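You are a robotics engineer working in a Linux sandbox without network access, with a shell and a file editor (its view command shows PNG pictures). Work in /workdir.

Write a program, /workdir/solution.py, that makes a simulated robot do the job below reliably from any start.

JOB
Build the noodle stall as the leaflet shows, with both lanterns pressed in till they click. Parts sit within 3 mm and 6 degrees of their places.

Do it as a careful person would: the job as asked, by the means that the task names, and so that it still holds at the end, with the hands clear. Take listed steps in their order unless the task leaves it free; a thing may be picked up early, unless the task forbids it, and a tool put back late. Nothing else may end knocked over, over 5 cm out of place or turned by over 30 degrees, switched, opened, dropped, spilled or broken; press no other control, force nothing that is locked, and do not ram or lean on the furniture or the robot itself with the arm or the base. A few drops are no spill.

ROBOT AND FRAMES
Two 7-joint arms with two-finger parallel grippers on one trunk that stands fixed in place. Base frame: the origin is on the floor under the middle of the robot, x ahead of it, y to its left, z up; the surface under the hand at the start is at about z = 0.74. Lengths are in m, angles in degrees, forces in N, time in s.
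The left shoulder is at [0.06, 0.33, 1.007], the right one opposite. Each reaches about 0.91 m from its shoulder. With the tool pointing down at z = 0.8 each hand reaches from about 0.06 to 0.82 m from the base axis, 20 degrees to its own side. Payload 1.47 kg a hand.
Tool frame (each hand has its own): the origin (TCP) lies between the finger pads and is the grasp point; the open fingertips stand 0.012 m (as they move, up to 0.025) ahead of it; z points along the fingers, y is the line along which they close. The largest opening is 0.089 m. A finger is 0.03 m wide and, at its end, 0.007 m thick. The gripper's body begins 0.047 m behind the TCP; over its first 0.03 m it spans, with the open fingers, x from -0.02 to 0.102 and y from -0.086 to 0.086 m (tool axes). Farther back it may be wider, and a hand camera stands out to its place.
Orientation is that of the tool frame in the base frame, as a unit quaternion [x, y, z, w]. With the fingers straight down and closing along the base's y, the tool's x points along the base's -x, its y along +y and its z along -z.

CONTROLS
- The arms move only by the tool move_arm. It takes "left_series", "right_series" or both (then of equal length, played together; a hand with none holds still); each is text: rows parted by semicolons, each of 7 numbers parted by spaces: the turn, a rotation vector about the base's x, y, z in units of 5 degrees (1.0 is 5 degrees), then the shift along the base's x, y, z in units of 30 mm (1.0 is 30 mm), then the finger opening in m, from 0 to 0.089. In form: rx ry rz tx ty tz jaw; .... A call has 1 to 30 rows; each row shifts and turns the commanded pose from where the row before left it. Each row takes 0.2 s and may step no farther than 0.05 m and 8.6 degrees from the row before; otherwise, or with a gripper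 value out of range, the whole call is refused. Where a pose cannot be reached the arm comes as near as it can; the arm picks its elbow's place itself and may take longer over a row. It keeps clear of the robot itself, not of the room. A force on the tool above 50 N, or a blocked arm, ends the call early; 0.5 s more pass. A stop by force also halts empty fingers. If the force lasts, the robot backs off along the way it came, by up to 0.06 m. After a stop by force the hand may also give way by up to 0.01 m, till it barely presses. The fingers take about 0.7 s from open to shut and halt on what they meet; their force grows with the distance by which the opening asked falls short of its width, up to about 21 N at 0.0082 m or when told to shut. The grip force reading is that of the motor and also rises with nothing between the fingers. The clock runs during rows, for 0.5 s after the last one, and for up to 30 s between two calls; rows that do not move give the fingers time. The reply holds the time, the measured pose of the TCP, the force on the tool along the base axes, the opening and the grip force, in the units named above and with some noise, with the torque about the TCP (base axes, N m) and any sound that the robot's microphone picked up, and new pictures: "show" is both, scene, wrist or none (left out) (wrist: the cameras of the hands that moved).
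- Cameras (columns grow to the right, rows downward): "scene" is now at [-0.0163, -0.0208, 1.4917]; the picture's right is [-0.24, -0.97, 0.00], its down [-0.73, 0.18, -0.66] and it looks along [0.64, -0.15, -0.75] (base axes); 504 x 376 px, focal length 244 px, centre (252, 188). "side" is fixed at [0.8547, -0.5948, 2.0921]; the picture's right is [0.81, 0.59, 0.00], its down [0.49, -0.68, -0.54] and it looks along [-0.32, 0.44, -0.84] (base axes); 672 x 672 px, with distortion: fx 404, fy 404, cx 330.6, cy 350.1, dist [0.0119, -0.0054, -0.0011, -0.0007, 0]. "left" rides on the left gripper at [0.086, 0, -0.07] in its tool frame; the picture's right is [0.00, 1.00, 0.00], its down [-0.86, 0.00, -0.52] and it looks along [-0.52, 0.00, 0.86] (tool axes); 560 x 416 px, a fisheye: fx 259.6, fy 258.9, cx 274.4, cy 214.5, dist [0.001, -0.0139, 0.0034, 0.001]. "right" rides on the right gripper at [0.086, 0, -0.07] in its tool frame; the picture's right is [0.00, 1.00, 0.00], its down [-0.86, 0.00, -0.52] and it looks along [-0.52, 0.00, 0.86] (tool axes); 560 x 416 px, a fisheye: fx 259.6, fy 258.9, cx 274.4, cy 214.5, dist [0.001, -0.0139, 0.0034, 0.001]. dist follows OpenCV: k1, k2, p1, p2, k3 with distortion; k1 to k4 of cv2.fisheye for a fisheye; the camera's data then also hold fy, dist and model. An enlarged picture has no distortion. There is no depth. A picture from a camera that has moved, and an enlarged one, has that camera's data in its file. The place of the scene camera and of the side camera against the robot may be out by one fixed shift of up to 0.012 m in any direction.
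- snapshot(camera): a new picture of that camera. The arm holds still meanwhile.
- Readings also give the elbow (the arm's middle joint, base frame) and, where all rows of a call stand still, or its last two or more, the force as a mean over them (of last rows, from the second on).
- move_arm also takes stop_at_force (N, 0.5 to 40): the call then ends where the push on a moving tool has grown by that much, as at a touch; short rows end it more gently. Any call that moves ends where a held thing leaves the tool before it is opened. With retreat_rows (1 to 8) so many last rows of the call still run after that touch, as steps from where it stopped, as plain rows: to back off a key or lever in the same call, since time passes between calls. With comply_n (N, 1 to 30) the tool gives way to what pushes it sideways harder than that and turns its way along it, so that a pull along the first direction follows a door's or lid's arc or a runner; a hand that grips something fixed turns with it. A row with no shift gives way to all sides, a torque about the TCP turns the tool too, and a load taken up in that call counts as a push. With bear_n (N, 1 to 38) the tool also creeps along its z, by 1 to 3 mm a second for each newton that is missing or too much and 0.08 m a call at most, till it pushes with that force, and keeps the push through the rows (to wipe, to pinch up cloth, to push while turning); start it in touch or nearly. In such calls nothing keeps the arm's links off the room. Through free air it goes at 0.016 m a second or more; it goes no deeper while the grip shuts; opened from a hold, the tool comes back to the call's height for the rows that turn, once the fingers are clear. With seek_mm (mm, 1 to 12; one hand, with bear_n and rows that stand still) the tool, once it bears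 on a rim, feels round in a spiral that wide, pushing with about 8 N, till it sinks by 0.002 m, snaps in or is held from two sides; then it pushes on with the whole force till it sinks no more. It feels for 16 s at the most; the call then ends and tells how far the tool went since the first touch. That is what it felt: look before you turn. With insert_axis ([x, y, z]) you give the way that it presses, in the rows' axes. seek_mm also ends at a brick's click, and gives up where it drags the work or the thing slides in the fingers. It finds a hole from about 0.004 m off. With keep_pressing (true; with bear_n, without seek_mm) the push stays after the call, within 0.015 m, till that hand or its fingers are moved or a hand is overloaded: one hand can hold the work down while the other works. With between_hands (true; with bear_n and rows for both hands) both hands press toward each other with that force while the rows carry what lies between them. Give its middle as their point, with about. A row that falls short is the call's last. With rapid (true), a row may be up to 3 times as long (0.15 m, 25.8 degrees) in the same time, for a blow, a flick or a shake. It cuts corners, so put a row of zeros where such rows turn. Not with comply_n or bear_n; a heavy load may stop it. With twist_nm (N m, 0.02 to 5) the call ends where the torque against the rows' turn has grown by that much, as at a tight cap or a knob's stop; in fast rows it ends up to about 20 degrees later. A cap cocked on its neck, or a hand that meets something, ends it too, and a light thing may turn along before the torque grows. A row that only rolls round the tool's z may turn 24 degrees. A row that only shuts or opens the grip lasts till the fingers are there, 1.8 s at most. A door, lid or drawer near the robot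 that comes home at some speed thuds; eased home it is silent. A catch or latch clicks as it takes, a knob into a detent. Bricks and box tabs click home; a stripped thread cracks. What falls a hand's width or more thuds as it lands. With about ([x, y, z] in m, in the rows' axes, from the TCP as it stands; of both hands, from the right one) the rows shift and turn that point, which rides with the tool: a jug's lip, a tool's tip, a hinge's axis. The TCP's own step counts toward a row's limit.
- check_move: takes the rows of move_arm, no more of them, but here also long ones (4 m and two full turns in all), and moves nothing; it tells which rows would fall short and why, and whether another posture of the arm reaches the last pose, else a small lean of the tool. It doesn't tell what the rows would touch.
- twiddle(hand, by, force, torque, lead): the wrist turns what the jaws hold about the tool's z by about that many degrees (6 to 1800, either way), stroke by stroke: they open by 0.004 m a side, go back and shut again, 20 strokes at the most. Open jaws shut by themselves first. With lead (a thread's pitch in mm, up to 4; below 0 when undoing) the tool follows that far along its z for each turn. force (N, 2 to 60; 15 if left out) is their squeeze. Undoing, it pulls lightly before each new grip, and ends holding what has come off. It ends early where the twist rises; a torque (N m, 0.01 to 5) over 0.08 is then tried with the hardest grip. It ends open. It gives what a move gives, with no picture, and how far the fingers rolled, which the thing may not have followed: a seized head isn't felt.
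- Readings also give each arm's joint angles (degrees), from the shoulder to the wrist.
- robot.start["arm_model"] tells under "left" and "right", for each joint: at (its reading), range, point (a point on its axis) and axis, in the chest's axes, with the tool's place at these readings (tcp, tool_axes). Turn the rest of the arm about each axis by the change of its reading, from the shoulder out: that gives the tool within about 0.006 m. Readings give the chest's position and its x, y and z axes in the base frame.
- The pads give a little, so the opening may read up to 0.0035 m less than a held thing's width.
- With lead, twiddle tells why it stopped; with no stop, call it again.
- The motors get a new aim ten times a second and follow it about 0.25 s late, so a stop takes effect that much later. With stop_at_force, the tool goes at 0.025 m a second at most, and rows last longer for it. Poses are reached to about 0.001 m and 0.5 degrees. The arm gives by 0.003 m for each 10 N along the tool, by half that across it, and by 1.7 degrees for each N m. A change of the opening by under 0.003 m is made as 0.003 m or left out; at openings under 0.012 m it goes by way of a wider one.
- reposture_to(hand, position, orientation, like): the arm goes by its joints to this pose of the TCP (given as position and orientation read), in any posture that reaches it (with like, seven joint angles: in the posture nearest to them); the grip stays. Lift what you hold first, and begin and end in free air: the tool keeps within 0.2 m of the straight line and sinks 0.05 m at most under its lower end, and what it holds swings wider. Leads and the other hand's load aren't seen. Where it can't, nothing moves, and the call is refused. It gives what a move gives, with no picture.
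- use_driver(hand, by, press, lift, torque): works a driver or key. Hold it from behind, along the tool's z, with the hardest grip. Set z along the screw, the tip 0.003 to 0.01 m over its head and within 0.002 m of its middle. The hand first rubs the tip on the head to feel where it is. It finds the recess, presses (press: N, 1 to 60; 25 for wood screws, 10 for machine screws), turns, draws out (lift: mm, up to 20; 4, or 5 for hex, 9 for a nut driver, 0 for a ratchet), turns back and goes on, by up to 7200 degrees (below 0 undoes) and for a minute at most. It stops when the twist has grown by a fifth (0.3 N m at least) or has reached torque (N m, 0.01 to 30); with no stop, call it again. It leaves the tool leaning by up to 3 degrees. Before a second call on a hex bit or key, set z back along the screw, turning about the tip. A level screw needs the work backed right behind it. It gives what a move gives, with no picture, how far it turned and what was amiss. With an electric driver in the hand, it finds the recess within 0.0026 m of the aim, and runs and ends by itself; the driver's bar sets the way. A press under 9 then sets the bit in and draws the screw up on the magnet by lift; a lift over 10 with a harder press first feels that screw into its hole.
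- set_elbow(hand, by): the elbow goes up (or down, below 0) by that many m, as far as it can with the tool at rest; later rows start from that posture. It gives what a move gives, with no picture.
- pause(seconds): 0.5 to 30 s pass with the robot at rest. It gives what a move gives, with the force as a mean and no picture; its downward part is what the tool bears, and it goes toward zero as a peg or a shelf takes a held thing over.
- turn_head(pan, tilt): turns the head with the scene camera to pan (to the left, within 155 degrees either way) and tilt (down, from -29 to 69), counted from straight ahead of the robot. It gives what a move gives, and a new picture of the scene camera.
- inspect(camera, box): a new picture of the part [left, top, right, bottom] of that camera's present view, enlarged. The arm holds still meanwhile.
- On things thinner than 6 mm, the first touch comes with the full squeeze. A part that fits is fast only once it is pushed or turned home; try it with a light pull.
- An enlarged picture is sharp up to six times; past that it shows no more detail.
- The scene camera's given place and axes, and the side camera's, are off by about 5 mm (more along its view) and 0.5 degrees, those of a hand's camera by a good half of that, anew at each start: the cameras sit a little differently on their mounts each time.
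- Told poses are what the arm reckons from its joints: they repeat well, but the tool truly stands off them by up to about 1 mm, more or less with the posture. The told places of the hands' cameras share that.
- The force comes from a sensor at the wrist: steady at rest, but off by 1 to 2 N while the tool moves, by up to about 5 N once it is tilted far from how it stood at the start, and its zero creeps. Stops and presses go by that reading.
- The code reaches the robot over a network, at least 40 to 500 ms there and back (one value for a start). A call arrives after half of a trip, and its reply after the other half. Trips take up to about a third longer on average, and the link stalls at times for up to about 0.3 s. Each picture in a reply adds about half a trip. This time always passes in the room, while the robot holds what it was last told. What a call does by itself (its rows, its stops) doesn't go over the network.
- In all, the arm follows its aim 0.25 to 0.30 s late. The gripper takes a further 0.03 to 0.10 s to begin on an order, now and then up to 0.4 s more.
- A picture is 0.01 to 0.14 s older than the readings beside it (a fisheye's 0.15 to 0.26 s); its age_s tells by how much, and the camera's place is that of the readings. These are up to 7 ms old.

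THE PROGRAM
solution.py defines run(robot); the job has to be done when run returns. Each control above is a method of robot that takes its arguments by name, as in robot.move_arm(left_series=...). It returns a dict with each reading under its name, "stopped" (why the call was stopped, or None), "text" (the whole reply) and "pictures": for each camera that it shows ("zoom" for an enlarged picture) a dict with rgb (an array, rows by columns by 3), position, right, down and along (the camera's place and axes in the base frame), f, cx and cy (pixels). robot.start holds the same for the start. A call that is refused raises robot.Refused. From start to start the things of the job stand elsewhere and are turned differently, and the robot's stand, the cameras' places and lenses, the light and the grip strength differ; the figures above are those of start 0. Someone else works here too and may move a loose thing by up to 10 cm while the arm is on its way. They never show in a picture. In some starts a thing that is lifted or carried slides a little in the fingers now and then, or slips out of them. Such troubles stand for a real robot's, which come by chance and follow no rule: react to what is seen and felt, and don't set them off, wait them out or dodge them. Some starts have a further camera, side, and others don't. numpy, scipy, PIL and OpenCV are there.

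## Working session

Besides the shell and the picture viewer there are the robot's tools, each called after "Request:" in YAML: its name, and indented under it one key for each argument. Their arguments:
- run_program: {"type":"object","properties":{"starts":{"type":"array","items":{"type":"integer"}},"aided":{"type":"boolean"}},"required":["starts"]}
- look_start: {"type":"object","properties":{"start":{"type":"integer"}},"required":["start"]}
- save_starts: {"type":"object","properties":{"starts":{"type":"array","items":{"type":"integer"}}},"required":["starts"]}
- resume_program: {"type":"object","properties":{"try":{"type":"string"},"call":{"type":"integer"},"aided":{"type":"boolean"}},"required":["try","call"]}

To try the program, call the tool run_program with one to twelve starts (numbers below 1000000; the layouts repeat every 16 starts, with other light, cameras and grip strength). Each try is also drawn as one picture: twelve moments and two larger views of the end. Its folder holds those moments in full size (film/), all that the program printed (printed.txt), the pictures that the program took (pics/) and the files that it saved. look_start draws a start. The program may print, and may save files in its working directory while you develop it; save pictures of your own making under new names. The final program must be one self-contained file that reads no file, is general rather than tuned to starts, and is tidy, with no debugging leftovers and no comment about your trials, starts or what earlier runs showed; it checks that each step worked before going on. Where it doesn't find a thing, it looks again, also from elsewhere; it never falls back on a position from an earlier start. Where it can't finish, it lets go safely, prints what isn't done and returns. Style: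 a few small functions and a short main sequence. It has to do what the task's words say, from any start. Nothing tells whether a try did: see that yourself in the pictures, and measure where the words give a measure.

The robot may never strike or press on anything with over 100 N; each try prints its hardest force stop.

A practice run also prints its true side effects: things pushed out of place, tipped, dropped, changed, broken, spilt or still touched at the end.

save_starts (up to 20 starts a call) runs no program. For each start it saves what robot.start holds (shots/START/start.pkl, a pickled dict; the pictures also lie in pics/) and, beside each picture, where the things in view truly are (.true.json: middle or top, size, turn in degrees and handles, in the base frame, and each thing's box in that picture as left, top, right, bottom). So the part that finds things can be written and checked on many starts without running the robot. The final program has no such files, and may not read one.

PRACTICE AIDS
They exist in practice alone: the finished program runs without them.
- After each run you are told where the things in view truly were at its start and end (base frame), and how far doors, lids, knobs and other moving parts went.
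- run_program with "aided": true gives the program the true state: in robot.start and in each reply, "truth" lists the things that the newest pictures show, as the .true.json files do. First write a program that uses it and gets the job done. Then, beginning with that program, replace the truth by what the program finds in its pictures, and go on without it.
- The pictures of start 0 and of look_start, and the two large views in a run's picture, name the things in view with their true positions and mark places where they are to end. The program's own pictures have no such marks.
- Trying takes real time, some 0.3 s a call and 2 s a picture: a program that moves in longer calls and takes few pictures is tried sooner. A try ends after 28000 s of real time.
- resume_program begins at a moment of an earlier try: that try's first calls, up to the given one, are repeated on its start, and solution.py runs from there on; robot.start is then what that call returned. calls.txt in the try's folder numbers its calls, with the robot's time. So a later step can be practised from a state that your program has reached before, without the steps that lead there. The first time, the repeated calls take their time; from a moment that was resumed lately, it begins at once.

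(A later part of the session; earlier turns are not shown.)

```bash
cd /workdir; cat src/a_geometry.py src/b_kit.py
```

```text
"""Build the noodle stall in the leaflet's order.

Every part has a model made of convex solids. Parts are found by their colours, measured by
fitting the model's edges to the hand cameras' pictures, and put in with guarded moves.
Lengths are in mm, angles in degrees, and poses are 4 x 4 matrices.
"""
from collections import namedtuple
from contextlib import suppress
from functools import cached_property, lru_cache
from itertools import cycle, product

import cv2
import numpy as np
from numpy.linalg import inv, norm
from scipy.spatial import ConvexHull
from scipy.spatial.transform import Rotation

X, Y, Z = np.eye(3)


class Trouble(Exception):
    """A step did not work."""


class DeadEnd(Exception):
    """Trying again will not help."""


# ---------------------------------------------------------------- poses and solids

def first(entry):
    return entry[0]


def dot(a, b):
    return np.einsum("...i,...i", a, b)


def unit(v):
    return v / np.sqrt(dot(v, v) + 1e-30)[..., None]


def pose(at=(0, 0, 0), turn=(0, 0, 0)):
    """Pose from a position and a rotation vector; stacks of them give a stack of poses."""
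    at, turn = np.broadcast_arrays(np.asarray(at, float), np.asarray(turn, float))
    T = np.zeros(at.shape[:-1] + (4, 4))
    turns = Rotation.from_rotvec(turn.reshape(-1, 3).copy(), degrees=True)
    T[..., :3, :3] = turns.as_matrix().reshape(at.shape + (3,))
    T[..., :3, 3], T[..., 3, 3] = at, 1
    return T


def spins(angles):
    return pose(turn=np.multiply.outer(angles, Z))


def rotvec(T):
    return Rotation.from_matrix(T[..., :3, :3]).as_rotvec(degrees=True)


def angle(a, b):
    return np.degrees(np.arctan2(norm(np.cross(a, b), axis=-1), dot(a, b)))


def swing(a, b):
    """Rotation vector of the shortest turn from direction a to direction b."""
    return unit(np.cross(a, b) + 1e-7 * np.cross(a, X + 2 * Y)) * angle(a, b)[..., None]


def carry(T, points):
    moved = np.atleast_2d(points) @ np.swapaxes(T[..., :3, :3], -1, -2) + T[..., None, :3, 3]
    return moved[..., 0, :] if np.ndim(points) == 1 else moved


def raised(T, height):
    return pose(np.multiply.outer(height, Z)) @ T


def along_edges(edges, step):
    """Evenly spaced points on the edges, and the edges' directions there."""
    ways = edges[:, 1] - edges[:, 0]
    ends = np.cumsum(norm(ways, axis=1))
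    marks = np.arange(step / 2, ends[-1] if len(ends) else 0, step)
    i = np.searchsorted(ends, marks)
    return edges[i, 1] - unit(ways[i]) * (ends[i] - marks)[:, None], unit(ways[i])


class Solid:
    """A convex solid lofted through rings. An edge is two ends and two face normals."""

    def __init__(self, colour, *rings):
        v = np.array(rings, float)
        w = np.roll(v, -1, 1)
        sides = unit(np.cross((w - v)[:-1] + (w - v)[1:], np.diff(v + w, axis=0)))
        caps = unit(np.cross(v, w).sum(1))[:, None].repeat(v.shape[1], 1)
        faces = np.concatenate([-caps[:1], sides, caps[-1:]])
        around = np.stack([v, w, faces[:-1], faces[1:]], 2)
        lengthwise = np.stack([v[:-1], v[1:], sides, np.roll(sides, 1, 1)], 2)
        self.colour, self.corners = colour, v.reshape(-1, 3)
        self.edges = np.concatenate([around, lengthwise]).reshape(-1, 4, 3)
        self.hull = ConvexHull(self.corners)
        self.planes = np.unique(self.hull.equations.round(5), axis=0)
        self.centre = self.corners.mean(0)
        self.radius = norm(self.corners - self.centre, axis=1).max()

    def depth(self, points):
        """How far inside the solid each point lies."""
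        return -(points @ self.planes[:, :3].T + self.planes[:, 3]).max(-1)

    def hides(self, points, eye):
        outside = points @ self.planes[:, :3].T + self.planes[:, 3] + 0.3
        slope = (eye - points) @ self.planes[:, :3].T
        crossing = -outside / np.where(slope == 0, 1e-9, slope)
        return np.where(slope < 0, crossing, 0).max(1) < np.where(slope >= 0, crossing, 1).min(1)

    def mesh(self, step):
        """Points all over the surface, about this far apart."""
        points = []
        for triangle in self.corners[self.hull.simplices]:
            count = int(2 * np.ptp(triangle, axis=0).max() / step) + 1
            a, b = np.array([ab for ab in product(range(count + 1), repeat=2) if sum(ab) <= count]).T / count
            points.append(np.c_[a, b, 1 - a - b] @ triangle)
        points = np.concatenate(points)
        return points[np.unique((points / step).round(), axis=0, return_index=True)[1]]

    def skin(self, area):
        """Points strewn over the surface, one for each such area, and their normals."""
        rng = np.random.default_rng(0)
        triangles = self.corners[self.hull.simplices]
        sizes = norm(np.cross(*(triangles[:, 1:] - triangles[:, :1]).swapaxes(0, 1)), axis=1) / 2
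        i = np.searchsorted(np.cumsum(sizes), np.arange(area / 2, sizes.sum(), area))
        weights = rng.dirichlet(np.ones(3), len(i))
        return (triangles[i] * weights[..., None]).sum(1), self.hull.equations[i, :3]


class Shape:
    """Solids, with the outlines of holes and prints (marks) on their faces, and the prints' colour (ink)."""

    def __init__(self, *solids, marks=(), ink=None):
        facing = [0 * m + 0.9 * unit(np.cross(m, np.roll(m, -1, 0)).sum(0)) for m in marks]
        rims = [np.stack([m, np.roll(m, -1, 0), normal, normal], 1) for m, normal in zip(marks, facing)]
        self.solids = solids
        self.edges = np.concatenate([s.edges for s in solids] + rims)
        self.corners = np.concatenate([s.corners for s in solids])
        area = sum(s.hull.area for s in solids) / 300
        skins = [s.skin(area) for s in solids]
        self.skin, self.normals = (np.concatenate(column) for column in zip(*skins))
        self.colours = np.repeat([s.colour for s in solids], [len(p) for p, _ in skins])
        for mark in marks if ink else ():
            self.colours[((self.skin > mark.min(0) - 0.5) & (self.skin < mark.max(0) + 0.5)).all(1)] = ink

    @cached_property
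    def outline(self):
        """Points on the corners, edges and faces, close enough together that no part can pass between them."""
        sharp = self.edges[dot(self.edges[:, 2], self.edges[:, 3]) < 0.85]
        points = np.concatenate([self.corners, along_edges(sharp, 5)[0], *(s.mesh(s.radius ** 0.5) for s in self.solids)])
        return points[np.max([s.depth(points) for s in self.solids], 0) < 0.5]

    def contains(self, points, margin=0):
        return any((s.depth(points) > -margin).any() for s in self.solids)


def circle(radius, z, x=0, y=0):
    a = np.radians(np.arange(0, 360, 15))
    return np.c_[np.cos(a), np.sin(a), 0 * a] * radius + (x, y, z)


def oblong(dx, dy, z, x=0, y=0):
    return np.array([(-1, -1, 0), (1, -1, 0), (1, 1, 0), (-1, 1, 0)]) * (dx / 2, dy / 2, 0) + (x, y, z)


def box(colour, dx, dy, bottom, top, x=0, y=0):
    return Solid(colour, oblong(dx, dy, bottom, x, y), oblong(dx, dy, top, x, y))


def lathe(colour, *profile, x=0, y=0):
    return Solid(colour, *(circle(radius, z, x, y) for radius, z in profile))


def sheet(colour, thickness, *outline):
    """A flat piece standing across x, from its outline in (y, z)."""
    return Solid(colour, *([(x, y, z) for y, z in outline] for x in (-thickness / 2, thickness / 2)))


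def beam(colour, length, *outline):
    """A piece lying along y, from its outline in (x, z)."""
    return Solid(colour, *([(x, y, z) for x, z in outline] for y in (length / 2, -length / 2)))


# ---------------------------------------------------------------- the kit

WOOD, BROWN, BLUE, RED, TEAL, BLACK, WHITE, MAT, PALE, CARD, KNOWN = range(11)
MAT_TOP, TABLE_TOP = -18, -27
PAIR = (-1, 1)


class Kind:
    """A sort of part. It stands on its origin and is gripped across its x axis at its hub.

    colour    what it is searched by
    bites     how far the fingertips may pass the hub, best first
    shifts    how far along y from the hub it may be gripped
    asides    how far from the middle of the pads the hub may lie
    sink      how far it goes down from meeting the stall until it is seated
    turns     the turns about z that leave it the same
    downs     its directions that can point down when it lies about, the steadiest first
    tips      directions that may point down when it is let go, for it to tip over from there
    bearer    the sort of part that it rests on, if that is not the base
    holds     other places (y, z) and directions across which it can be gripped to move it aside or hand it over
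    twin      whether only the bevels at its foot tell it from itself upside down
    """

    def __init__(self, name, shape, colour, hub=0, width=0, bites=(), shifts=(0,), asides=(0,), sink=12,
                 turns=(0, 180), downs=(-Z, X), tips=(), bearer=None, holds=(), twin=False):
        self.name, self.shape, self.colour, self.hub, self.width = name, shape, colour, hub * Z, width
        self.bites, self.shifts, self.asides, self.holds = bites, shifts, asides, holds
        self.sink, self.bearer, self.twin = sink, bearer, twin
        self.middle = hub * Z if len(turns) > 2 else shape.skin.mean(0)
        self.turns, self.round = spins(turns), len(turns) > 2
        self.rests = [self.stand(self.face(down)) for down in downs]
        self.leans = [self.stand(carry(pose(turn=tilt * Y), -Z)) for tilt in (-70, -45, -20, 20, 45, 70)]
        self.stages = [(T, T) for T in self.rests[:2]] + [(self.stand(down), self.rests[0]) for down in tips]

    def face(self, down):
        """The normal of the side on which it comes to rest when that direction is turned down."""
        planes = ConvexHull(self.shape.corners).equations
        clearance = -(planes[:, :3] @ self.shape.skin.mean(0) + planes[:, 3])
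        return planes[np.argmax(planes[:, :3] @ down / clearance), :3]

    def stand(self, down):
        """Its pose on a level floor at z = 0, with that direction down and its middle over the origin."""
        T = pose(turn=swing(down, -Z)) @ pose(-self.middle)
        return raised(T, -carry(T, self.shape.corners)[:, 2].min())


def card(colour, length, height, prints, ink):
    """A piece of card with prints, outlined as (z, y), on its front (-x) and upside down on its back."""
    y, faces = length / 2, [pose(-2 * X, -90 * Y), pose((2, 0, height), 90 * Y)]
    return Shape(sheet(colour, 4, (2 - y, 0), (y - 2, 0), (y, 2), (y, height), (-y, height), (-y, 2)),
                 marks=[carry(face, outline) for outline in prints for face in faces], ink=ink)


def rails(x, y, length, gap):
    return [box(WOOD, 6, length, MAT_TOP, MAT_TOP + 12.5, x + side * (gap + 6) / 2, y) for side in PAIR]


def bushing(x, y, radius):
    return lathe(WOOD, (radius, MAT_TOP), (radius, MAT_TOP + 12), x=x, y=y)


ANY = range(0, 360, 15)
STOOL = Kind("stool", Shape(lathe(WOOD, (4, 0), (5, 1), (5, 32)),
                            lathe(BLUE, (12, 32), (12, 40.4), (10.6, 42))),
             BLUE, 36.5, 24, (8, 5, 3), asides=(0, -7, 7), turns=ANY, downs=(X, Z, -Z), tips=[X + Z / 2],
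             holds=[(0, 22, X), (0, 14, X), (0, 5, X)])
LANTERN = Kind("lantern", Shape(lathe(WOOD, (2.2, 0), (3, 1), (3, 12)), lathe(BLACK, (5.5, 12), (5.5, 15.5)),
                                lathe(BLACK, (3.2, 15.5), (3.2, 45.5)), lathe(BLACK, (5.8, 77.5), (5.8, 80.5)),
                                lathe(RED, (5.8, 45.5), (9.9, 49), (11.5, 55.5), (11.5, 67.5), (9.9, 74), (5.8, 77.5))),
               RED, 61.5, 23, (10, 7, 4), asides=(0, -7, 7), turns=ANY, downs=(X,), holds=[(0, 30, X)])
POST = Kind("post", Shape(lathe(WOOD, (4.5, 0), (6, 1.5), (6, 124)), lathe(WOOD, (3.5, 124), (3.5, 134), (1.9, 136))),
            WOOD, 110, 12, (22, 10, 4), asides=(0, -7, 7, -11, 11), turns=ANY, downs=(X,), holds=[(0, 62, X), (0, 20, X)])
BLOCK = Kind("counter block", Shape(Solid(BROWN, oblong(19, 129, 0), oblong(22, 132, 1.5), oblong(22, 132, 52))),
             BROWN, 42, 22, (12, 6), (0, -15, 15), holds=list(product((-58, 58), [26], (X, Z))), twin=True)
PLANK = Kind("counter plank", Shape(box(WOOD, 36, 188, 0, 7),
                                    marks=[circle(11.5, 7), circle(6.75, 7, y=80), circle(6.75, 7, y=-80)]),
             WOOD, 3.5, 36, (7.5, 4.5), (0, -20, 20), sink=84, downs=(-Z,), bearer=POST)
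POT = Kind("pot", Shape(lathe(BLACK, (10, 0), (11, 1), (11, 22)), lathe(WOOD, (12, 22), (12, 24), (3, 27)),
                        lathe(WOOD, (3, 27), (3, 31))),
           (WOOD, BLACK), 22, 24, (10, 6, 3), asides=(0, -7, 7), sink=7, turns=ANY, bearer=PLANK)
GABLE = Kind("gable beam", Shape(sheet(BROWN, 14, (-54, 16), (54, 16), (54, 27.7), (0, 50.4), (-54, 27.7)),
                                 box(BROWN, 14, 112.4, 0, 16),
                                 *(box(BROWN, 14, 7.7, 0, 6, y=side * 60.05) for side in PAIR),
                                 *(box(BROWN, 14, 5.1, 0, 16, y=side * 66.45) for side in PAIR)),
             BROWN, 34, 14, (12, 6), (0, -12, 12), bearer=POST, holds=[(-44, 16, Z), (44, 16, Z)])
CURTAIN = Kind("curtain", Shape(box(WOOD, 5.8, 186.5, 30, 42), box(BLACK, 2, 139, 0, 30)),
               WOOD, 36, 6, (9, 5), (0, -15, 15), sink=10, turns=(0,), downs=(X, -X), bearer=GABLE,
               holds=[(-88, 36, Z), (88, 36, Z)])
ROOF = Kind("roof", Shape(beam(TEAL, 200, (-72, 3.6), (-72, 0), (0, 30.2), (0, 33.8)),
                          beam(TEAL, 200, (0, 33.8), (0, 30.2), (72, 0), (72, 3.6)),
                          box(BROWN, 14, 200, 30.6, 49.3), marks=[oblong(4.5, 85.2, 49.3)]),
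            TEAL, 42, 14, (8, 5, 2), (0, -20, 20), sink=18, turns=(0,), downs=(-Z,), bearer=GABLE)
MENU = Kind("menu wall", card(CARD, 136, 108, [oblong(37.3, 12.8, 0, 78.4, 17.73 * (i - 2.5)) for i in range(6)], PALE),
            (WOOD, PALE), 98, 4, (15, 8), (0, -15, 15), turns=(0,), downs=(X,), twin=True,
            holds=[(51 * a, 54 + 37 * b, unit(Y - a * b * Z)) for a in PAIR for b in PAIR])
WINDOW = Kind("window wall", card(CARD, 64, 78, [oblong(13.5, 14.8, 0, z, y) for z in (33.7, 48.7, 63.7)
                                                 for y in (-15.9, 0, 15.9)], PALE),
              (WOOD, PALE, WHITE), 68, 4, (15, 8), (0, -22, 22), downs=(X,), twin=True,
              holds=[(0, 10, Y), (0, 30, Y), (-22, 39, Z), (22, 39, Z)])
SIGN = Kind("sign", card(PALE, 84, 42, [circle(1, 0) * (6, 7.7, 0) + (24, -26.7, 0)], RED),
            (PALE, WHITE, BLACK), 32, 4, (12, 6), (0, -18, 18), sink=9, turns=(0,), downs=(X,), bearer=ROOF,
            holds=[(-34, 21, Z), (34, 21, Z), (0, 10, Y)], twin=True)

# The base and the bench round it, measured from the middle of the four post holes.
PLATE = box(WOOD, 170, 200, MAT_TOP, 0, x=-20)
BASE = Kind("base", Shape(PLATE, marks=[
    *(circle(6.2, 0, x, y) for x in (-48, 48) for y in (-80, 80)),
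    *(circle(5.2, 0, -87, y) for y in (-46, 0, 46)), *(circle(3.15, 0, -87, y) for y in (-86, 86)),
    *(oblong(65.1, 4.4, 0, 5, y) for y in (-80, 80)), oblong(4.4, 137.1, 0, 48), oblong(23.2, 133.2, 0, -48)]),
    WOOD, turns=(0,), downs=(-Z,))
BENCH = Kind("bench", Shape(
    box(MAT, 327, 836, TABLE_TOP, MAT_TOP, x=-75.5),
    *(box(WOOD, 48, 8, MAT_TOP, -8, -210, y) for y in (-40, 50)),
    *rails(-163, -270, 111, 3), *rails(-115, 300, 110, 4.5), *rails(-211, 300, 68, 4.5),
    *rails(-163, 250, 50, 4.5), *rails(-163, 350, 50, 4.5),
    *(bushing(55, y, 12) for y in (-165, -225, -285, -345)), *(bushing(-5, y, 11) for y in (-165, -225, -285)),
    bushing(-5, -345, 9), bushing(-65, -345, 9),
    box(BLUE, 280, 270, TABLE_TOP, 80, 245, -490), box(WHITE, 1200, 100, TABLE_TOP, 2000, 0, -675)), MAT)
BASE_ON_MAT = Kind("base", Shape(PLATE, *(box(MAT, 170, 40, TABLE_TOP, MAT_TOP, -20, y) for y in (-125, 125))),
                   WOOD, turns=(0,), downs=(-Z,))
LEAFLET = Kind("leaflet", Shape(beam(WHITE, 420, (0, 0), (130, 0), (125.5, 269))), WHITE, turns=(0,), downs=(-Z,))

# What is packed: in a rack (x, y, z) or loose (None).
PACKED = [(ROOF, None), (BLOCK, None), *[(GABLE, None)] * 2, *[(LANTERN, None)] * 2, *[(STOOL, None)] * 3,
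          (POT, None), (PLANK, (-210, 5, -8)), (CURTAIN, (-163, -270, MAT_TOP)), (MENU, (-115, 300, MAT_TOP)),
          (SIGN, (-211, 300, MAT_TOP)), *((WINDOW, (-163, y, MAT_TOP)) for y in (250, 350)),
          *((POST, (55, y, MAT_TOP)) for y in (-165, -225, -285, -345))]

# The leaflet's steps: what goes where on the base.
STEPS = [(BLOCK, pose((-48, 0, -12))), *((STOOL, pose((-87, y, -12))) for y in (0, 46, -46)),
         (MENU, pose((48, 0, -12))), *((WINDOW, pose((5, y, -12), 90 * Z)) for y in (-80, 80)),
         *((POST, pose((x, y, -12))) for x in (48, -48) for y in (80, -80)),
         (PLANK, pose((-48, 0, 40))),
         (POT, pose((-48, 0, 40))), *((LANTERN, pose((-87, y, -12))) for y in (86, -86)),
         *((GABLE, pose((0, y, 112), 90 * Z)) for y in (80, -80)),
         (CURTAIN, pose((-60, 0, 88))), (ROOF, pose((0, 0, 133))), (SIGN, pose((0, 0, 173.3)))]


class Thing:
    """A part, or anything else that is in the way, and where it is (None: not known)."""

    def __init__(self, kind, T=None):
        self.kind, self.shape, self.T, self.goal, self.lost = kind, kind.shape, T, None, False
        self.origin, self.failed_takes, self.failed_puts = None, [], []

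    @property
    def hub(self):
        return carry(self.T, self.kind.hub)

    @property
    def corners(self):
        return carry(self.T, self.shape.corners)

    def overturned(self):
        return self.T @ pose(self.shape.corners[:, 2].max() * Z, 180 * Y)

    def aligned(self, goal):
        """Of the poses that are as good as the goal, the one nearest to the present pose."""
        choices = goal @ (spins(np.arange(0, 360, 0.25)) if self.kind.round else self.kind.turns)
        return choices[np.argmin(norm(rotvec(inv(choices) @ self.T), axis=1))]

    def error(self, goal):
        """How far its middle is from that pose, and by how much it is turned from it."""
        offset = inv(self.aligned(goal)) @ self.T
        middle = (self.shape.corners.min(0) + self.shape.corners.max(0)) / 2
        return carry(offset, middle) - middle, norm(rotvec(offset))

    def sits(self, seat):
        """Whether it is down in that seat, as far as pictures can tell."""
        shift, turn = self.error(seat)
        return norm(shift[:2]) < 4 and abs(shift[2]) < 2.8 and turn < 5
```

```bash
cd /workdir; cat src/c_vision.py src/d_arm.py
```

```text
# ---------------------------------------------------------------- seeing

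# Colours as (log red/green, log blue/green).
PALETTE = [(WOOD, 0.35, -0.63), (WOOD, 0.38, -0.85), (BROWN, 0.56, -0.52), (BROWN, 0.85, -0.6),
           (RED, 1.7, -0.3), (BLUE, -0.55, 0.38), (BLUE, -0.25, 0.25), (TEAL, -0.75, -0.1), (TEAL, -0.5, -0.07),
           (WHITE, 0.05, -0.05), (MAT, -0.09, -0.14), (PALE, 0.2, -0.32)]

# How far it bears out a model's colour (row) that the picture shows another (column).
AGREEMENT = np.where(np.eye(KNOWN + 1), 1.0, -1.0 * np.isin(range(KNOWN + 1), (MAT, PALE)))
AGREEMENT[BLACK, PALE] = AGREEMENT[WOOD, PALE] = -0.5
AGREEMENT[CARD, WOOD], AGREEMENT[CARD, PALE], AGREEMENT[PALE, WHITE] = 1, 0.5, 1

# What a colour also looks like in bright light.
LIT = {BROWN: [WOOD], CARD: [WOOD, WHITE], PALE: [WHITE]}


def camera_pose(picture):
    T = pose(np.array(picture["position"]) * 1000)
    axes = np.column_stack([picture[axis] for axis in ("right", "down", "along")])
    T[:3, :3] = Rotation.from_matrix(axes).as_matrix()
    return T


class View:
    """An enlarged picture (these have no distortion) with its camera's pose and what hangs before it."""

    def __init__(self, picture, T, screens=()):
        self.rgb, self.T, self.screens = picture["rgb"].astype(np.float32), T, list(screens)
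        self.f, self.centre = picture["f"], np.array([picture["cx"], picture["cy"]]) - 0.5
        self.size = np.array(self.rgb.shape[1::-1])
        self.tones = cv2.GaussianBlur(16 * np.sqrt(self.rgb + 4), (0, 0), 0.8)

    def project(self, points, camera=None):
        local = carry(inv(self.T if camera is None else camera), points)
        return local[..., :2] / np.maximum(local[..., 2:], 1) * self.f + self.centre

    def shows(self, pixels, border=0):
        inside = (pixels >= border) & (pixels <= self.size - 1 - border)
        return inside[..., 0] & inside[..., 1]

    def on_level(self, pixels, z):
        rays = np.c_[(pixels - self.centre) / self.f, np.ones(len(pixels))] @ self.T[:3, :3].T
        return self.T[:3, 3] + rays * (z - self.T[2, 3]) / np.minimum(rays[:, 2:], -0.01)

    @cached_property
    def names(self):
        """Each pixel's colour name."""
        smooth = cv2.GaussianBlur(self.rgb, (0, 0), 1)
        light = np.log(smooth + 6) + 0.35 * (smooth / 255) ** 4
        red, blue = light[..., 0] - light[..., 1], light[..., 2] - light[..., 1]
        nearest = np.argmin([(red - r) ** 2 + (blue - b) ** 2 for _, r, b in PALETTE], 0)
        names = np.array([name for name, _, _ in PALETTE], np.uint8)[nearest]
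        bright = smooth.max(2)
        dark = bright < np.maximum(cv2.blur(bright, (25, 25)) * 0.65, np.where(names == WHITE, 70, 28))
        names[dark & np.isin(names, (WHITE, MAT, PALE))] = BLACK
        names[(bright > 210) & (names == BROWN)] = WOOD
        return names

    def colours(self, known):
        """The colour names, with KNOWN where a known thing stands that is not the mat."""
        mask = np.zeros_like(self.names)
        for thing in known + self.screens:
            for solid in thing.shape.solids:
                corners = carry(thing.T, solid.corners)
                corners = corners[dot(corners - self.T[:3, 3], self.T[:3, 2]) > 15]
                if len(corners) and solid.colour != MAT:
                    hull = cv2.convexHull(self.project(corners).round().astype(np.int32))
                    alike = np.isin(self.names, (solid.colour, BLACK, PALE, *LIT.get(solid.colour, ())))
                    mask |= cv2.polylines(cv2.fillConvexPoly(0 * mask, hull, 1), [hull], True, 1, 4) & alike
        return np.where(mask, KNOWN, self.names)

    def contrast(self, pixels, normals, reach):
        """The strength of edges across each normal, from -reach to reach pixels."""
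        line = pixels[:, None] + np.arange(-reach - 1, reach + 2)[:, None] * normals[:, None]
        aside = normals[:, None, ::-1] * (1.5, -1.5)
        tones = sum(cv2.remap(self.tones, (line + k * aside).astype(np.float32), None, cv2.INTER_LINEAR,
                              borderMode=cv2.BORDER_REPLICATE) for k in (-1, 0, 1))
        return norm(tones[:, 2:] - tones[:, :-2], axis=2) / 6


def hidden(points, eye, things):
    """Which points these things hide from the eye."""
    result = np.zeros(len(points), bool)
    for thing in things:
        local, origin = carry(inv(thing.T), points), carry(inv(thing.T), eye)
        rays = unit(local - origin)
        for solid in thing.shape.solids:
            near = ~result & (norm(np.cross(rays, solid.centre - origin), axis=1) < solid.radius)
            if near.any() and solid.depth(origin) < 0:
                result[near] = solid.hides(local[near], origin)
    return result


def visible_edges(thing, view, others):
    """Points on the thing's edges that the view should show, and the edges' normals in the picture."""
    edges, eye = thing.shape.edges, carry(inv(thing.T), view.T[:3, 3])
    facing = dot(edges[:, 2:], unit(eye - edges[:, :1]))
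    drawn = (facing.prod(1) < 0) | (facing.max(1) > 0.2) & (dot(edges[:, 2], edges[:, 3]) < 0.85)
    points, ways = along_edges(edges[drawn], 4 * norm(eye - thing.kind.hub) / view.f)
    points, ahead = carry(thing.T, points), carry(thing.T, points + ways)
    keep = view.shows(view.project(points), 5)
    keep[keep] = ~hidden(points[keep], view.T[:3, 3], [thing] + others + view.screens)
    return points[keep], unit(view.project(ahead[keep]) - view.project(points[keep]))[:, ::-1] * (1, -1)


def nearest_edges(contrast, expected, window):
    """For each row of contrast: the offset of the edge that suits the expected one, and its strength."""
    before, peak, after = contrast[:, :-2], contrast[:, 1:-1], contrast[:, 2:]
    offsets = np.arange(peak.shape[1]) - peak.shape[1] // 2
    offsets = offsets + (0.5 * (before - after) / np.minimum(before - 2 * peak + after, -1e-6)).clip(-1, 1)
    strength = np.where((peak >= before) & (peak > after) & (peak > 2), peak / (peak + 4), 0)
    best = np.argmax(strength * np.exp(-0.5 * ((offsets - expected[:, None]) / window) ** 2), 1)
    rows = np.arange(len(best))
    return offsets[rows, best], strength[rows, best]


def best_match(contrast, jacobian, weights, spread):
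    """The step within the spread that lays the most model points on edges."""
    rng, step = np.random.default_rng(0), np.zeros(len(spread))
    chosen = np.searchsorted(np.cumsum(weights), np.linspace(0, weights.sum(), 300, endpoint=False))
    strength, jacobian = (contrast / (contrast + 6))[chosen].astype(np.float32), jacobian[chosen]
    reach = strength.shape[1] // 2
    for share, blur in ((1, 2.5), (0.35, 1.5), (0.12, 0.7)):
        smooth = cv2.GaussianBlur(strength, (0, 1), blur)
        trials = step + rng.normal(size=(3000, len(spread))) * spread * share * rng.uniform(0.1, 1.3, (3000, 1))
        columns = (trials @ jacobian.T + reach).round().clip(0, 2 * reach).astype(int)
        scores = smooth[np.arange(len(smooth)), columns].mean(1) - 0.004 * ((trials / spread) ** 2).sum(1)
        step = trials[np.argmax(scores)]
    return step


def fit(thing, views, others, spread, axes=np.eye(4), camera_spread=(0,) * 6):
    """Move the thing until its edges lie on the pictures' edges; return the share of them that do.

    spread says how far its pose may be off, in shifts along and turns about the given axes.
    With camera_spread, one correction to the views' cameras is found and applied as well.
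    """
    frame = pose(thing.hub, rotvec(axes))
    spread = np.r_[spread, camera_spread].astype(float)
    basis, spread = np.eye(12)[spread > 0], spread[spread > 0]
    total = np.zeros(len(spread))

    def motions(step):
        twist = step @ basis
        return frame @ pose(twist[:3], twist[3:6]) @ inv(frame), pose(twist[6:9], twist[9:])

    nudges = [motions(step) for step in 0.1 * np.eye(len(spread))]
    for reach in (45, 8, 6):
        jacobian, contrast = [], []
        for view in views:
            points, normals = visible_edges(thing, view, others)
            if len(points):
                pixels = view.project(points)
                jacobian.append(np.column_stack([dot(view.project(carry(move, points), view.T @ camera) - pixels,
                                                     normals) * 10 for move, camera in nudges]))
                contrast.append(view.contrast(pixels, normals, reach))
        if sum(map(len, contrast)) < 15:
            return 0.0
        weights = np.concatenate([np.full(len(rows), min(1, 100 / len(rows))) for rows in contrast])
        jacobian, contrast = np.concatenate(jacobian), np.concatenate(contrast)
        step = best_match(contrast, jacobian, weights, spread) if reach > 8 else 0 * total
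        for window in (3, 2, 1.5, 1, 1):
            offsets, strength = nearest_edges(contrast, jacobian @ step, window)
            weighted = jacobian.T * strength / (1 + ((offsets - jacobian @ step) / (0.6 * window)) ** 2) ** 2
            step = np.linalg.solve(weighted @ jacobian + np.diag(spread ** -2), weighted @ offsets - total / spread ** 2)
        move, camera = motions(step)
        total, thing.T = total + step, move @ thing.T
        for view in views:
            view.T = view.T @ camera
    return np.average((strength > 0) & (np.abs(offsets - jacobian @ step) < 1.2), weights=weights)


def measure(thing, views, others, spreads, axes=np.eye(4)):
    """Fit within the first spread; go by a wider one, and the last two views, only if that does clearly better."""
    start, best = thing.T, (-1, thing.T)
    for rank, spread in enumerate(spreads):
        if best[0] < 0.78:
            thing.T = start
            fit(thing, views[-2:] if rank else views, others, spread, axes)
            best = max(best, (fit(thing, views, others, spreads[0], axes) - 0.07 * bool(rank), thing.T), key=first)
    thing.T = best[1]
    return best[0]


def colour_fill(shape, poses, views, colours, stride=1):
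    """For each pose, how well the pictures' colours bear the shape out and end where it ends, from -1 to 1."""
    gain, weight = np.zeros(len(poses)), np.full(len(poses), 10 / stride)
    for view, names in zip(views, colours):
        cameras = inv(poses) @ view.T
        pixels = view.project(shape.skin[::stride], cameras)
        facing = (unit(cameras[:, :3, 3] - shape.skin.mean(0)) @ shape.normals[::stride].T).clip(0) * view.shows(pixels)
        seen, around = (cv2.remap(names, places.astype(np.float32), None, cv2.INTER_NEAREST, borderValue=KNOWN)
                        for places in (pixels, 2 * pixels - pixels.mean(1, keepdims=True)))
        own = shape.colours[::stride]
        gain += dot(facing, AGREEMENT[own, seen] - 0.5 * AGREEMENT[own, around].clip(0))
        weight += dot(facing, np.where(seen == KNOWN, 0.3, 1))
    return gain / weight


def patch_pixels(names, colour, widest):
    """Pixels in patches of that colour, or those colours, that are no more than so many pixels wide."""
    fitting = np.zeros(names.shape, bool)
    for name in np.atleast_1d(colour):
        _, labels, sizes, _ = cv2.connectedComponentsWithStats((names == name).astype(np.uint8))
        fitting |= (sizes[:, 2:4].max(1) < widest)[labels] & (labels > 0)
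    return np.argwhere(cv2.erode(fitting.astype(np.uint8), np.ones((3, 3))))[::2, ::-1]


def guesses(kind, rests, views, colours, floor):
    """Likely poses of a loose thing that lies in one of these ways, best first.

    floor gives the height under points (NaN: not there).
    """
    rng, found, size = np.random.default_rng(0), [], np.ptp(kind.shape.corners, axis=0).max()
    grid = size / 12 + 3
    patches = [patch_pixels(names, kind.colour, 2.5 * size * view.f / (view.T[2, 3] - floor(None)))
               for view, names in zip(views, colours)]

    def placed(rest, places):
        at = np.c_[places[:, :2], np.nan_to_num(floor(places), nan=floor(None))]
        return pose(at, places[:, 2:] * Z) @ rest

    def best_of(rest, trials, stride):
        """Of each row of trial places (x, y, yaw) the best, and its fill."""
        places = trials.reshape(-1, 3)
        fills = colour_fill(kind.shape, placed(rest, places), views, colours, stride) - np.isnan(floor(places))
        fills = fills.reshape(len(trials), -1)
        return trials[np.arange(len(trials)), fills.argmax(1)], fills.max(1)

    def improved(rest, places, share, count, stride):
        steps = rng.normal(size=(len(places), count, 3)) * (grid, grid, 12) * share * (np.arange(count) > 0)[:, None]
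        return best_of(rest, places[:, None] + steps, stride)

    for rest in rests:
        height = floor(None) + carry(rest, kind.middle)[2]
        spots = np.concatenate([view.on_level(pixels, height)[:, :2] for view, pixels in zip(views, patches)])
        cells, counts = np.unique((spots[np.isfinite(floor(spots))] / grid).round(), axis=0, return_counts=True)
        yaws = range(0, 360, 15) if abs(rest[2, 2]) < 0.99 else [0] if kind.round else range(-90, 90, 15)
        trials = np.array([[(*cell * grid, yaw) for yaw in yaws] for cell in cells[np.argsort(-counts)[:20000 // len(yaws)]]])
        if len(trials):
            places, fills = best_of(rest, trials, 5)
            places, fills = improved(rest, places[np.argsort(-fills)[:250]], 0.5, 30, 5)
            distinct = []
            for _ in range(12):
                distinct.append(places[np.argmax(fills)])
                fills[norm((places - distinct[-1]) / (grid, grid, 30), axis=1) < 1.5] = -2
            places = np.array(distinct)
            for share in (0.5, 0.2):
                places, fills = improved(rest, places, share, 120, 1)
            found += zip(fills, placed(rest, places))
    poses = [T for fill, T in sorted(found, key=first, reverse=True) if fill > 0.1]
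    return [T for i, T in enumerate(poses)
            if all(norm(carry(T - other, kind.shape.corners), axis=1).max() > grid for other in poses[:i])]


def ribbing(T, views):
    """How plainly the pictures show rows of tiles on the front slope of a roof in this pose."""
    points = carry(T, [(-x, y, 33.8 - 0.42 * x) for x in range(20, 65) for y in (-60, 0, 60)])
    contrasts = []
    for view in views:
        pixels, above = view.project(points), angle(view.T[:3, 3] - points, Z) < 45
        across = unit(view.project(points + T[:3, 0]) - pixels)
        contrasts.append(view.contrast(pixels, across, 0)[above & view.shows(pixels, 5)])
    return np.median(np.r_[np.concatenate(contrasts).ravel(), 0])


def upside_down(thing, view, others):
    """Whether the edges that tell its foot from its top show more plainly the other way up."""
    edges = [visible_edges(Thing(thing.kind, T), view, others) for T in (thing.T, thing.overturned())]
    pixels, strengths = [view.project(points) for points, _ in edges], []
    for own, other, (_, normals) in zip(pixels, pixels[::-1], edges):
        telling = norm(own[:, None] - other, axis=2).min(1) > 3
        contrast = view.contrast(own, normals, 1).max(1)[telling]
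        strengths.append(np.sum(contrast / (contrast + 6)) / (len(contrast) + 1))
    return strengths[1] > strengths[0] + 0.05


def best_fit(kind, poses, views, spread, least):
    """Fit from each of these poses; the best outcome, or None if too few edges bear it out."""
    trials = [Thing(kind, T) for T in poses]
    supports = [fit(trial, views, [], spread) for trial in trials]
    return trials[np.argmax(supports)].T if max(supports, default=0) > least else None


# ---------------------------------------------------------------- the arms

DOWN = pose(turn=180 * Y)
LOOKING_JAW, WIDEST_JAW = 60, 88
STILL = [0] * 6


def fingertip(opening):
    """How far the fingertips stand ahead of the tool point."""
    return np.sqrt(55 ** 2 - (opening / 2 - 9) ** 2) - 29.9


@lru_cache(None)
def gripper(narrow, wide):
    """The room that the hand takes up, in the tool frame, while it opens from narrow to wide."""
    tip, root, solids = fingertip(narrow), fingertip(wide), []
    for side in PAIR:
        def ring(dx, outer, z):
            outer = min(wide / 2 + outer, 90)
            return oblong(dx, outer - narrow / 2, z, y=side * (outer + narrow / 2) / 2)
        solids += [Solid(BLACK, ring(31, 7, root - 45), ring(31, 7, tip - 3), ring(26, 7, tip)),
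                   Solid(BLACK, ring(20, 13, root - 45), ring(20, 13, tip - 10)),
                   Solid(BLACK, ring(30, 19, root - 55), ring(30, 19, tip - 37)),
                   Solid(BLACK, ring(26, 55, -95), ring(26, 55, tip - 55), ring(26, 30, tip - 44))]
    solids += [Solid(WHITE, oblong(84, 112, -155), oblong(80, 112, -85), oblong(58, 110, -42, x=5)),
               box(BLACK, 30, 50, -122, -78, x=-46), lathe(WHITE, (48, -290), (48, -155)),
               beam(BLACK, 34, (70, -61), (30, -115), (30, -145), (116, -100), (116, -61))]
    return Kind("hand", Shape(*solids), BLACK, downs=())


def steps_to(start, end, length, turn=6):
    """Poses on the straight way to the end, at most this far apart."""
    shift, about = end[:3, 3] - start[:3, 3], rotvec(end @ inv(start))
    count = int(max(norm(shift) / length, norm(about) / turn)) + 1
    shares = np.arange(1, count + 1)[:, None] / count
    return list(pose(start[:3, 3] + shares * shift, shares * about) @ pose(turn=rotvec(start)))


class Arm:
    """One arm with its gripper and camera. aim is the pose it was last told, T the pose it reports."""

    def __init__(self, robot, side):
        self.robot, self.side, self.load, self.drift = robot, side, None, np.eye(4)
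        joints = robot.start["arm_model"][side]
        self.shoulder = (np.array(robot.start["chest position"]) + joints["point"][1]) * 1000
        self.roll_sign = np.sign(np.dot(joints["axis"][6], joints["tool_axes"][2]))
        self.turn_sign = np.sign(joints["axis"][0][2])
        self.read(robot.start)
        self.aim, self.jaw, self.bias = self.T, self.width, self.force
        self.lens = robot.start["pictures"][side]
        self.mount, self.correction = inv(self.T) @ camera_pose(self.lens), np.eye(4)

    def read(self, reply):
        def value(name):
            return np.array(reply[f"{self.side}_{name}"], float)
        turn = Rotation.from_quat(value("orientation")).as_rotvec(degrees=True)
        self.T = self.drift @ pose(value("position") * 1000, turn)
        self.width, self.force = float(value("gripper_width")) * 1000, value("contact_force")
        self.elbow, self.joints = value("elbow") * 1000, value("joint angles")
        self.roll = self.roll_sign * self.joints[6]
        self.stopped, self.text = reply["stopped"], reply["text"]
        if self.load:
            self.load.T = self.T @ self.hold

    def posture(self, T):
        """With the elbow up: the strain of these tool poses (inf: out of reach), the roll, wrist and elbow."""
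        axis = T[..., :3, 2]
        flange = T[..., :3, 3] - 247 * axis
        forearm = unit(flange - self.shoulder)
        for _ in range(5):
            offset = unit(forearm - dot(forearm, axis)[..., None] * axis)
            wrist = flange - 76 * offset
            out, reach = unit(wrist - self.shoulder), norm(wrist - self.shoulder, axis=-1)
            up = unit(Z - out[..., 2:] * out)
            bend = np.arccos(((reach ** 2 + 351 ** 2 - 298 ** 2) / (702 * reach)).clip(-1, 1))[..., None]
            forearm = np.cos(bend + 0.22) * out - np.sin(bend + 0.22) * up
        roll = np.degrees(np.arctan2(-dot(offset, T[..., :3, 1]), dot(offset, T[..., :3, 0])))
        limits = [(reach - 590) / 48, (310 - reach) / 48, (210 - norm((wrist - self.shoulder)[..., :2], axis=-1)) / 80,
                  (280 - norm(wrist - self.shoulder * (1, -1, 1), axis=-1)) / 100,
                  (45 - angle(forearm, axis)) / 20, (angle(forearm, axis) - 130) / 22]
        strain = sum(np.where(limit > 1, np.inf, 2 * limit.clip(0) ** 2) for limit in limits)
        return strain, roll, wrist, wrist - 351 * (np.cos(bend) * out - np.sin(bend) * up)

    def strain(self, T):
        strain, roll = self.posture(T)[:2]
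        return strain + np.interp(np.abs(roll), (120, 140, 160, 172), (0, 0.3, 1, 6), right=np.inf)

    def hand(self):
        return Thing(gripper(round(self.width), round(self.width)), self.T)

    def outline(self):
        """Points on the hand and on what it holds, in the tool frame."""
        width = round(self.width if self.load else self.jaw)
        points = gripper(width, width).shape.outline
        return np.r_[points, carry(self.hold, self.load.shape.outline)] if self.load else points

    def rows(self, path):
        poses = np.array([self.aim, *path])
        return np.c_[rotvec(poses[1:] @ inv(poses[:-1])) / 5, np.diff(poses[:, :3, 3], axis=0) / 30]

    def series(self, rows):
        lines = (" ".join(f"{value:.5f}" for value in [*row, self.jaw / 1000]) for row in rows)
        return {f"{self.side}_series": "; ".join(lines)}

    def reaches(self, path):
        try:
            return "short" not in self.robot.check_move(**self.series(self.rows(path)))["text"]
        except self.robot.Refused:
            return False

    def send(self, rows, **options):
        self.read(self.robot.move_arm(**self.series(rows), **options))
        if self.load and self.width < self.span * 0.6:
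            part, self.load, self.aim = self.load, None, self.T
            part.lost = True
            raise Trouble(f"the {part.kind.name} slipped out of the fingers")

    def follow(self, path, **options):
        """Run through the poses, one a row. Returns whether it got to the end."""
        for i in range(0, len(path), 29):
            poses = path[i:i + 29]
            self.send([*self.rows(poses), STILL], **options)
            self.aim = poses[-1]
            offset = inv(self.aim) @ self.T
            off = max(norm(offset[:3, 3]), 2 * norm(rotvec(offset)))
            if self.stopped or off > 1.8 and not options:
                self.aim = self.T
            if self.stopped or off > 10:
                return False
        return True

    def move(self, T, length=20):
        if not self.follow(steps_to(self.aim, T, length)):
            raise Trouble(f"the {self.side} arm did not get through")

    def settle(self, T, within=0.35):
        """Move to the pose and take out what the readings say is left over."""
        self.move(T, 8)
        for _ in range(3):
            offset = inv(T) @ self.T
            if norm((self.T - T)[:2, 3]) < within and norm(rotvec(offset)) < within:
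                break
            self.move(self.aim @ inv(offset), 8)
        self.bias = self.force

    def lower(self, distance, force, length, way=-Z):
        """Go straight down, or that way, until something resists. Returns whether anything did."""
        start, before = self.aim, self.T
        if self.follow(steps_to(start, pose(distance * way) @ start, length), stop_at_force=force):
            return False
        self.aim = pose(dot((self.T - before)[:3, 3], way) * way) @ start
        return True

    def relax(self):
        """Give way until nothing pushes on the tool."""
        for _ in range(4):
            push = self.force - self.bias
            if norm(push) > 1.6:
                self.send([np.r_[0, 0, 0, push * 0.4 / 30], STILL])
        self.aim = self.T

    def press(self, force):
        """Push down with this force while giving way to the sides. Returns whether something clicked."""
        self.send([STILL] * 8, bear_n=force, comply_n=1.5, insert_axis=[0, 0, -1])
        clicked = "snap" in self.text or "click" in self.text
        self.relax()
        return clicked

    def seek(self, radius, force):
        """Feel round for the hole under what the hand holds, and push it down there."""
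        self.send([STILL], bear_n=force, seek_mm=radius, insert_axis=[0, 0, -1])
        self.relax()

    def wiggle(self, radius):
        """Bear down lightly and go round in circles, so that pegs which can sway find their holes."""
        t = np.linspace(0, 1, 29)
        circles = carry(spins(1440 * t), X) * radius * np.minimum(1, 7 * np.minimum(t, 1 - t))[:, None]
        self.send(self.rows(pose(circles[1:]) @ self.aim), bear_n=3, insert_axis=[0, 0, -1])
        self.relax()

    def grip(self, opening):
        self.jaw = opening
        self.send([STILL])

    def lift_elbow(self):
        shortfall = self.posture(self.T)[3][2] - self.elbow[2]
        if shortfall > 20:
            self.read(self.robot.set_elbow(hand=self.side, by=(shortfall - 8) / 1000))
            self.aim = self.T

    def twisted(self):
        return np.abs(self.joints[[0, 2, 4]]).max() > 110 or self.joints[5] < 10

    def untwist(self):
        """Change to a posture that leaves every joint room to turn. The hand must be in free air."""
        T = inv(self.drift) @ self.aim
        x, y, _ = T[:3, 3] - self.shoulder
        like = [40 + self.turn_sign * np.degrees(np.arctan2(y, x)), -35, -35, 125, -20, 80,
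                self.roll_sign * self.posture(self.aim)[1]]
        with suppress(self.robot.Refused):
            self.read(self.robot.reposture_to(hand=self.side, position=(T[:3, 3] / 1000).tolist(), like=like,
                                              orientation=Rotation.from_matrix(T[:3, :3]).as_quat().tolist()))
            self.aim = self.T

    def look(self, points):
        """An enlarged picture that shows these points."""
        local = carry(inv(self.T @ self.mount), points)
        pixels = unit(local[:, :2]) * np.radians(angle(local, Z)).clip(0, 0.8)[:, None] * self.lens["f"]
        picture = enlarge(self.robot, self.side, self.lens, pixels)
        return View(picture, self.drift @ camera_pose(picture) @ self.correction, [self.hand()])

    def correct(self, change):
        """Take it that the arm stands off its readings by this much more."""
        self.drift, self.T, self.aim = change @ self.drift, change @ self.T, change @ self.aim
        if self.load:
            self.load.T = self.T @ self.hold


class Head:
    """The head's camera. drift is how far it stands off its told pose."""

    def __init__(self, robot):
        self.robot, self.lens, self.drift = robot, robot.start["pictures"]["scene"], np.eye(4)

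    def turn(self, pan):
        self.lens = self.robot.turn_head(pan=pan, tilt=48)["pictures"]["scene"]

    def look(self, points=None):
        """An enlarged picture that shows these points, or all that there is to see."""
        local = np.array([(-9, -9, 1), (9, 9, 1)]) if points is None else \
            carry(inv(self.drift @ camera_pose(self.lens)), points)
        picture = enlarge(self.robot, "scene", self.lens, local[:, :2] / local[:, 2:] * self.lens["f"])
        return View(picture, self.drift @ camera_pose(picture))

    def correct(self, change):
        self.drift = change @ self.drift


def enlarge(robot, camera, lens, pixels):
    """The part of a camera's view round these pixels, which are counted from its centre."""
    size, centre = np.array(lens["rgb"].shape[1::-1]), np.array([lens["cx"], lens["cy"]])
    low, high = pixels.min(0) + centre, pixels.max(0) + centre
    half = np.maximum((high - low) / 2 + 10, 48).clip(0, size / 2)
    middle = ((low + high) / 2).clip(half, size - half)
    return robot.inspect(camera=camera, box=np.r_[middle - half, middle + half].astype(int).tolist())["pictures"]["zoom"]
```

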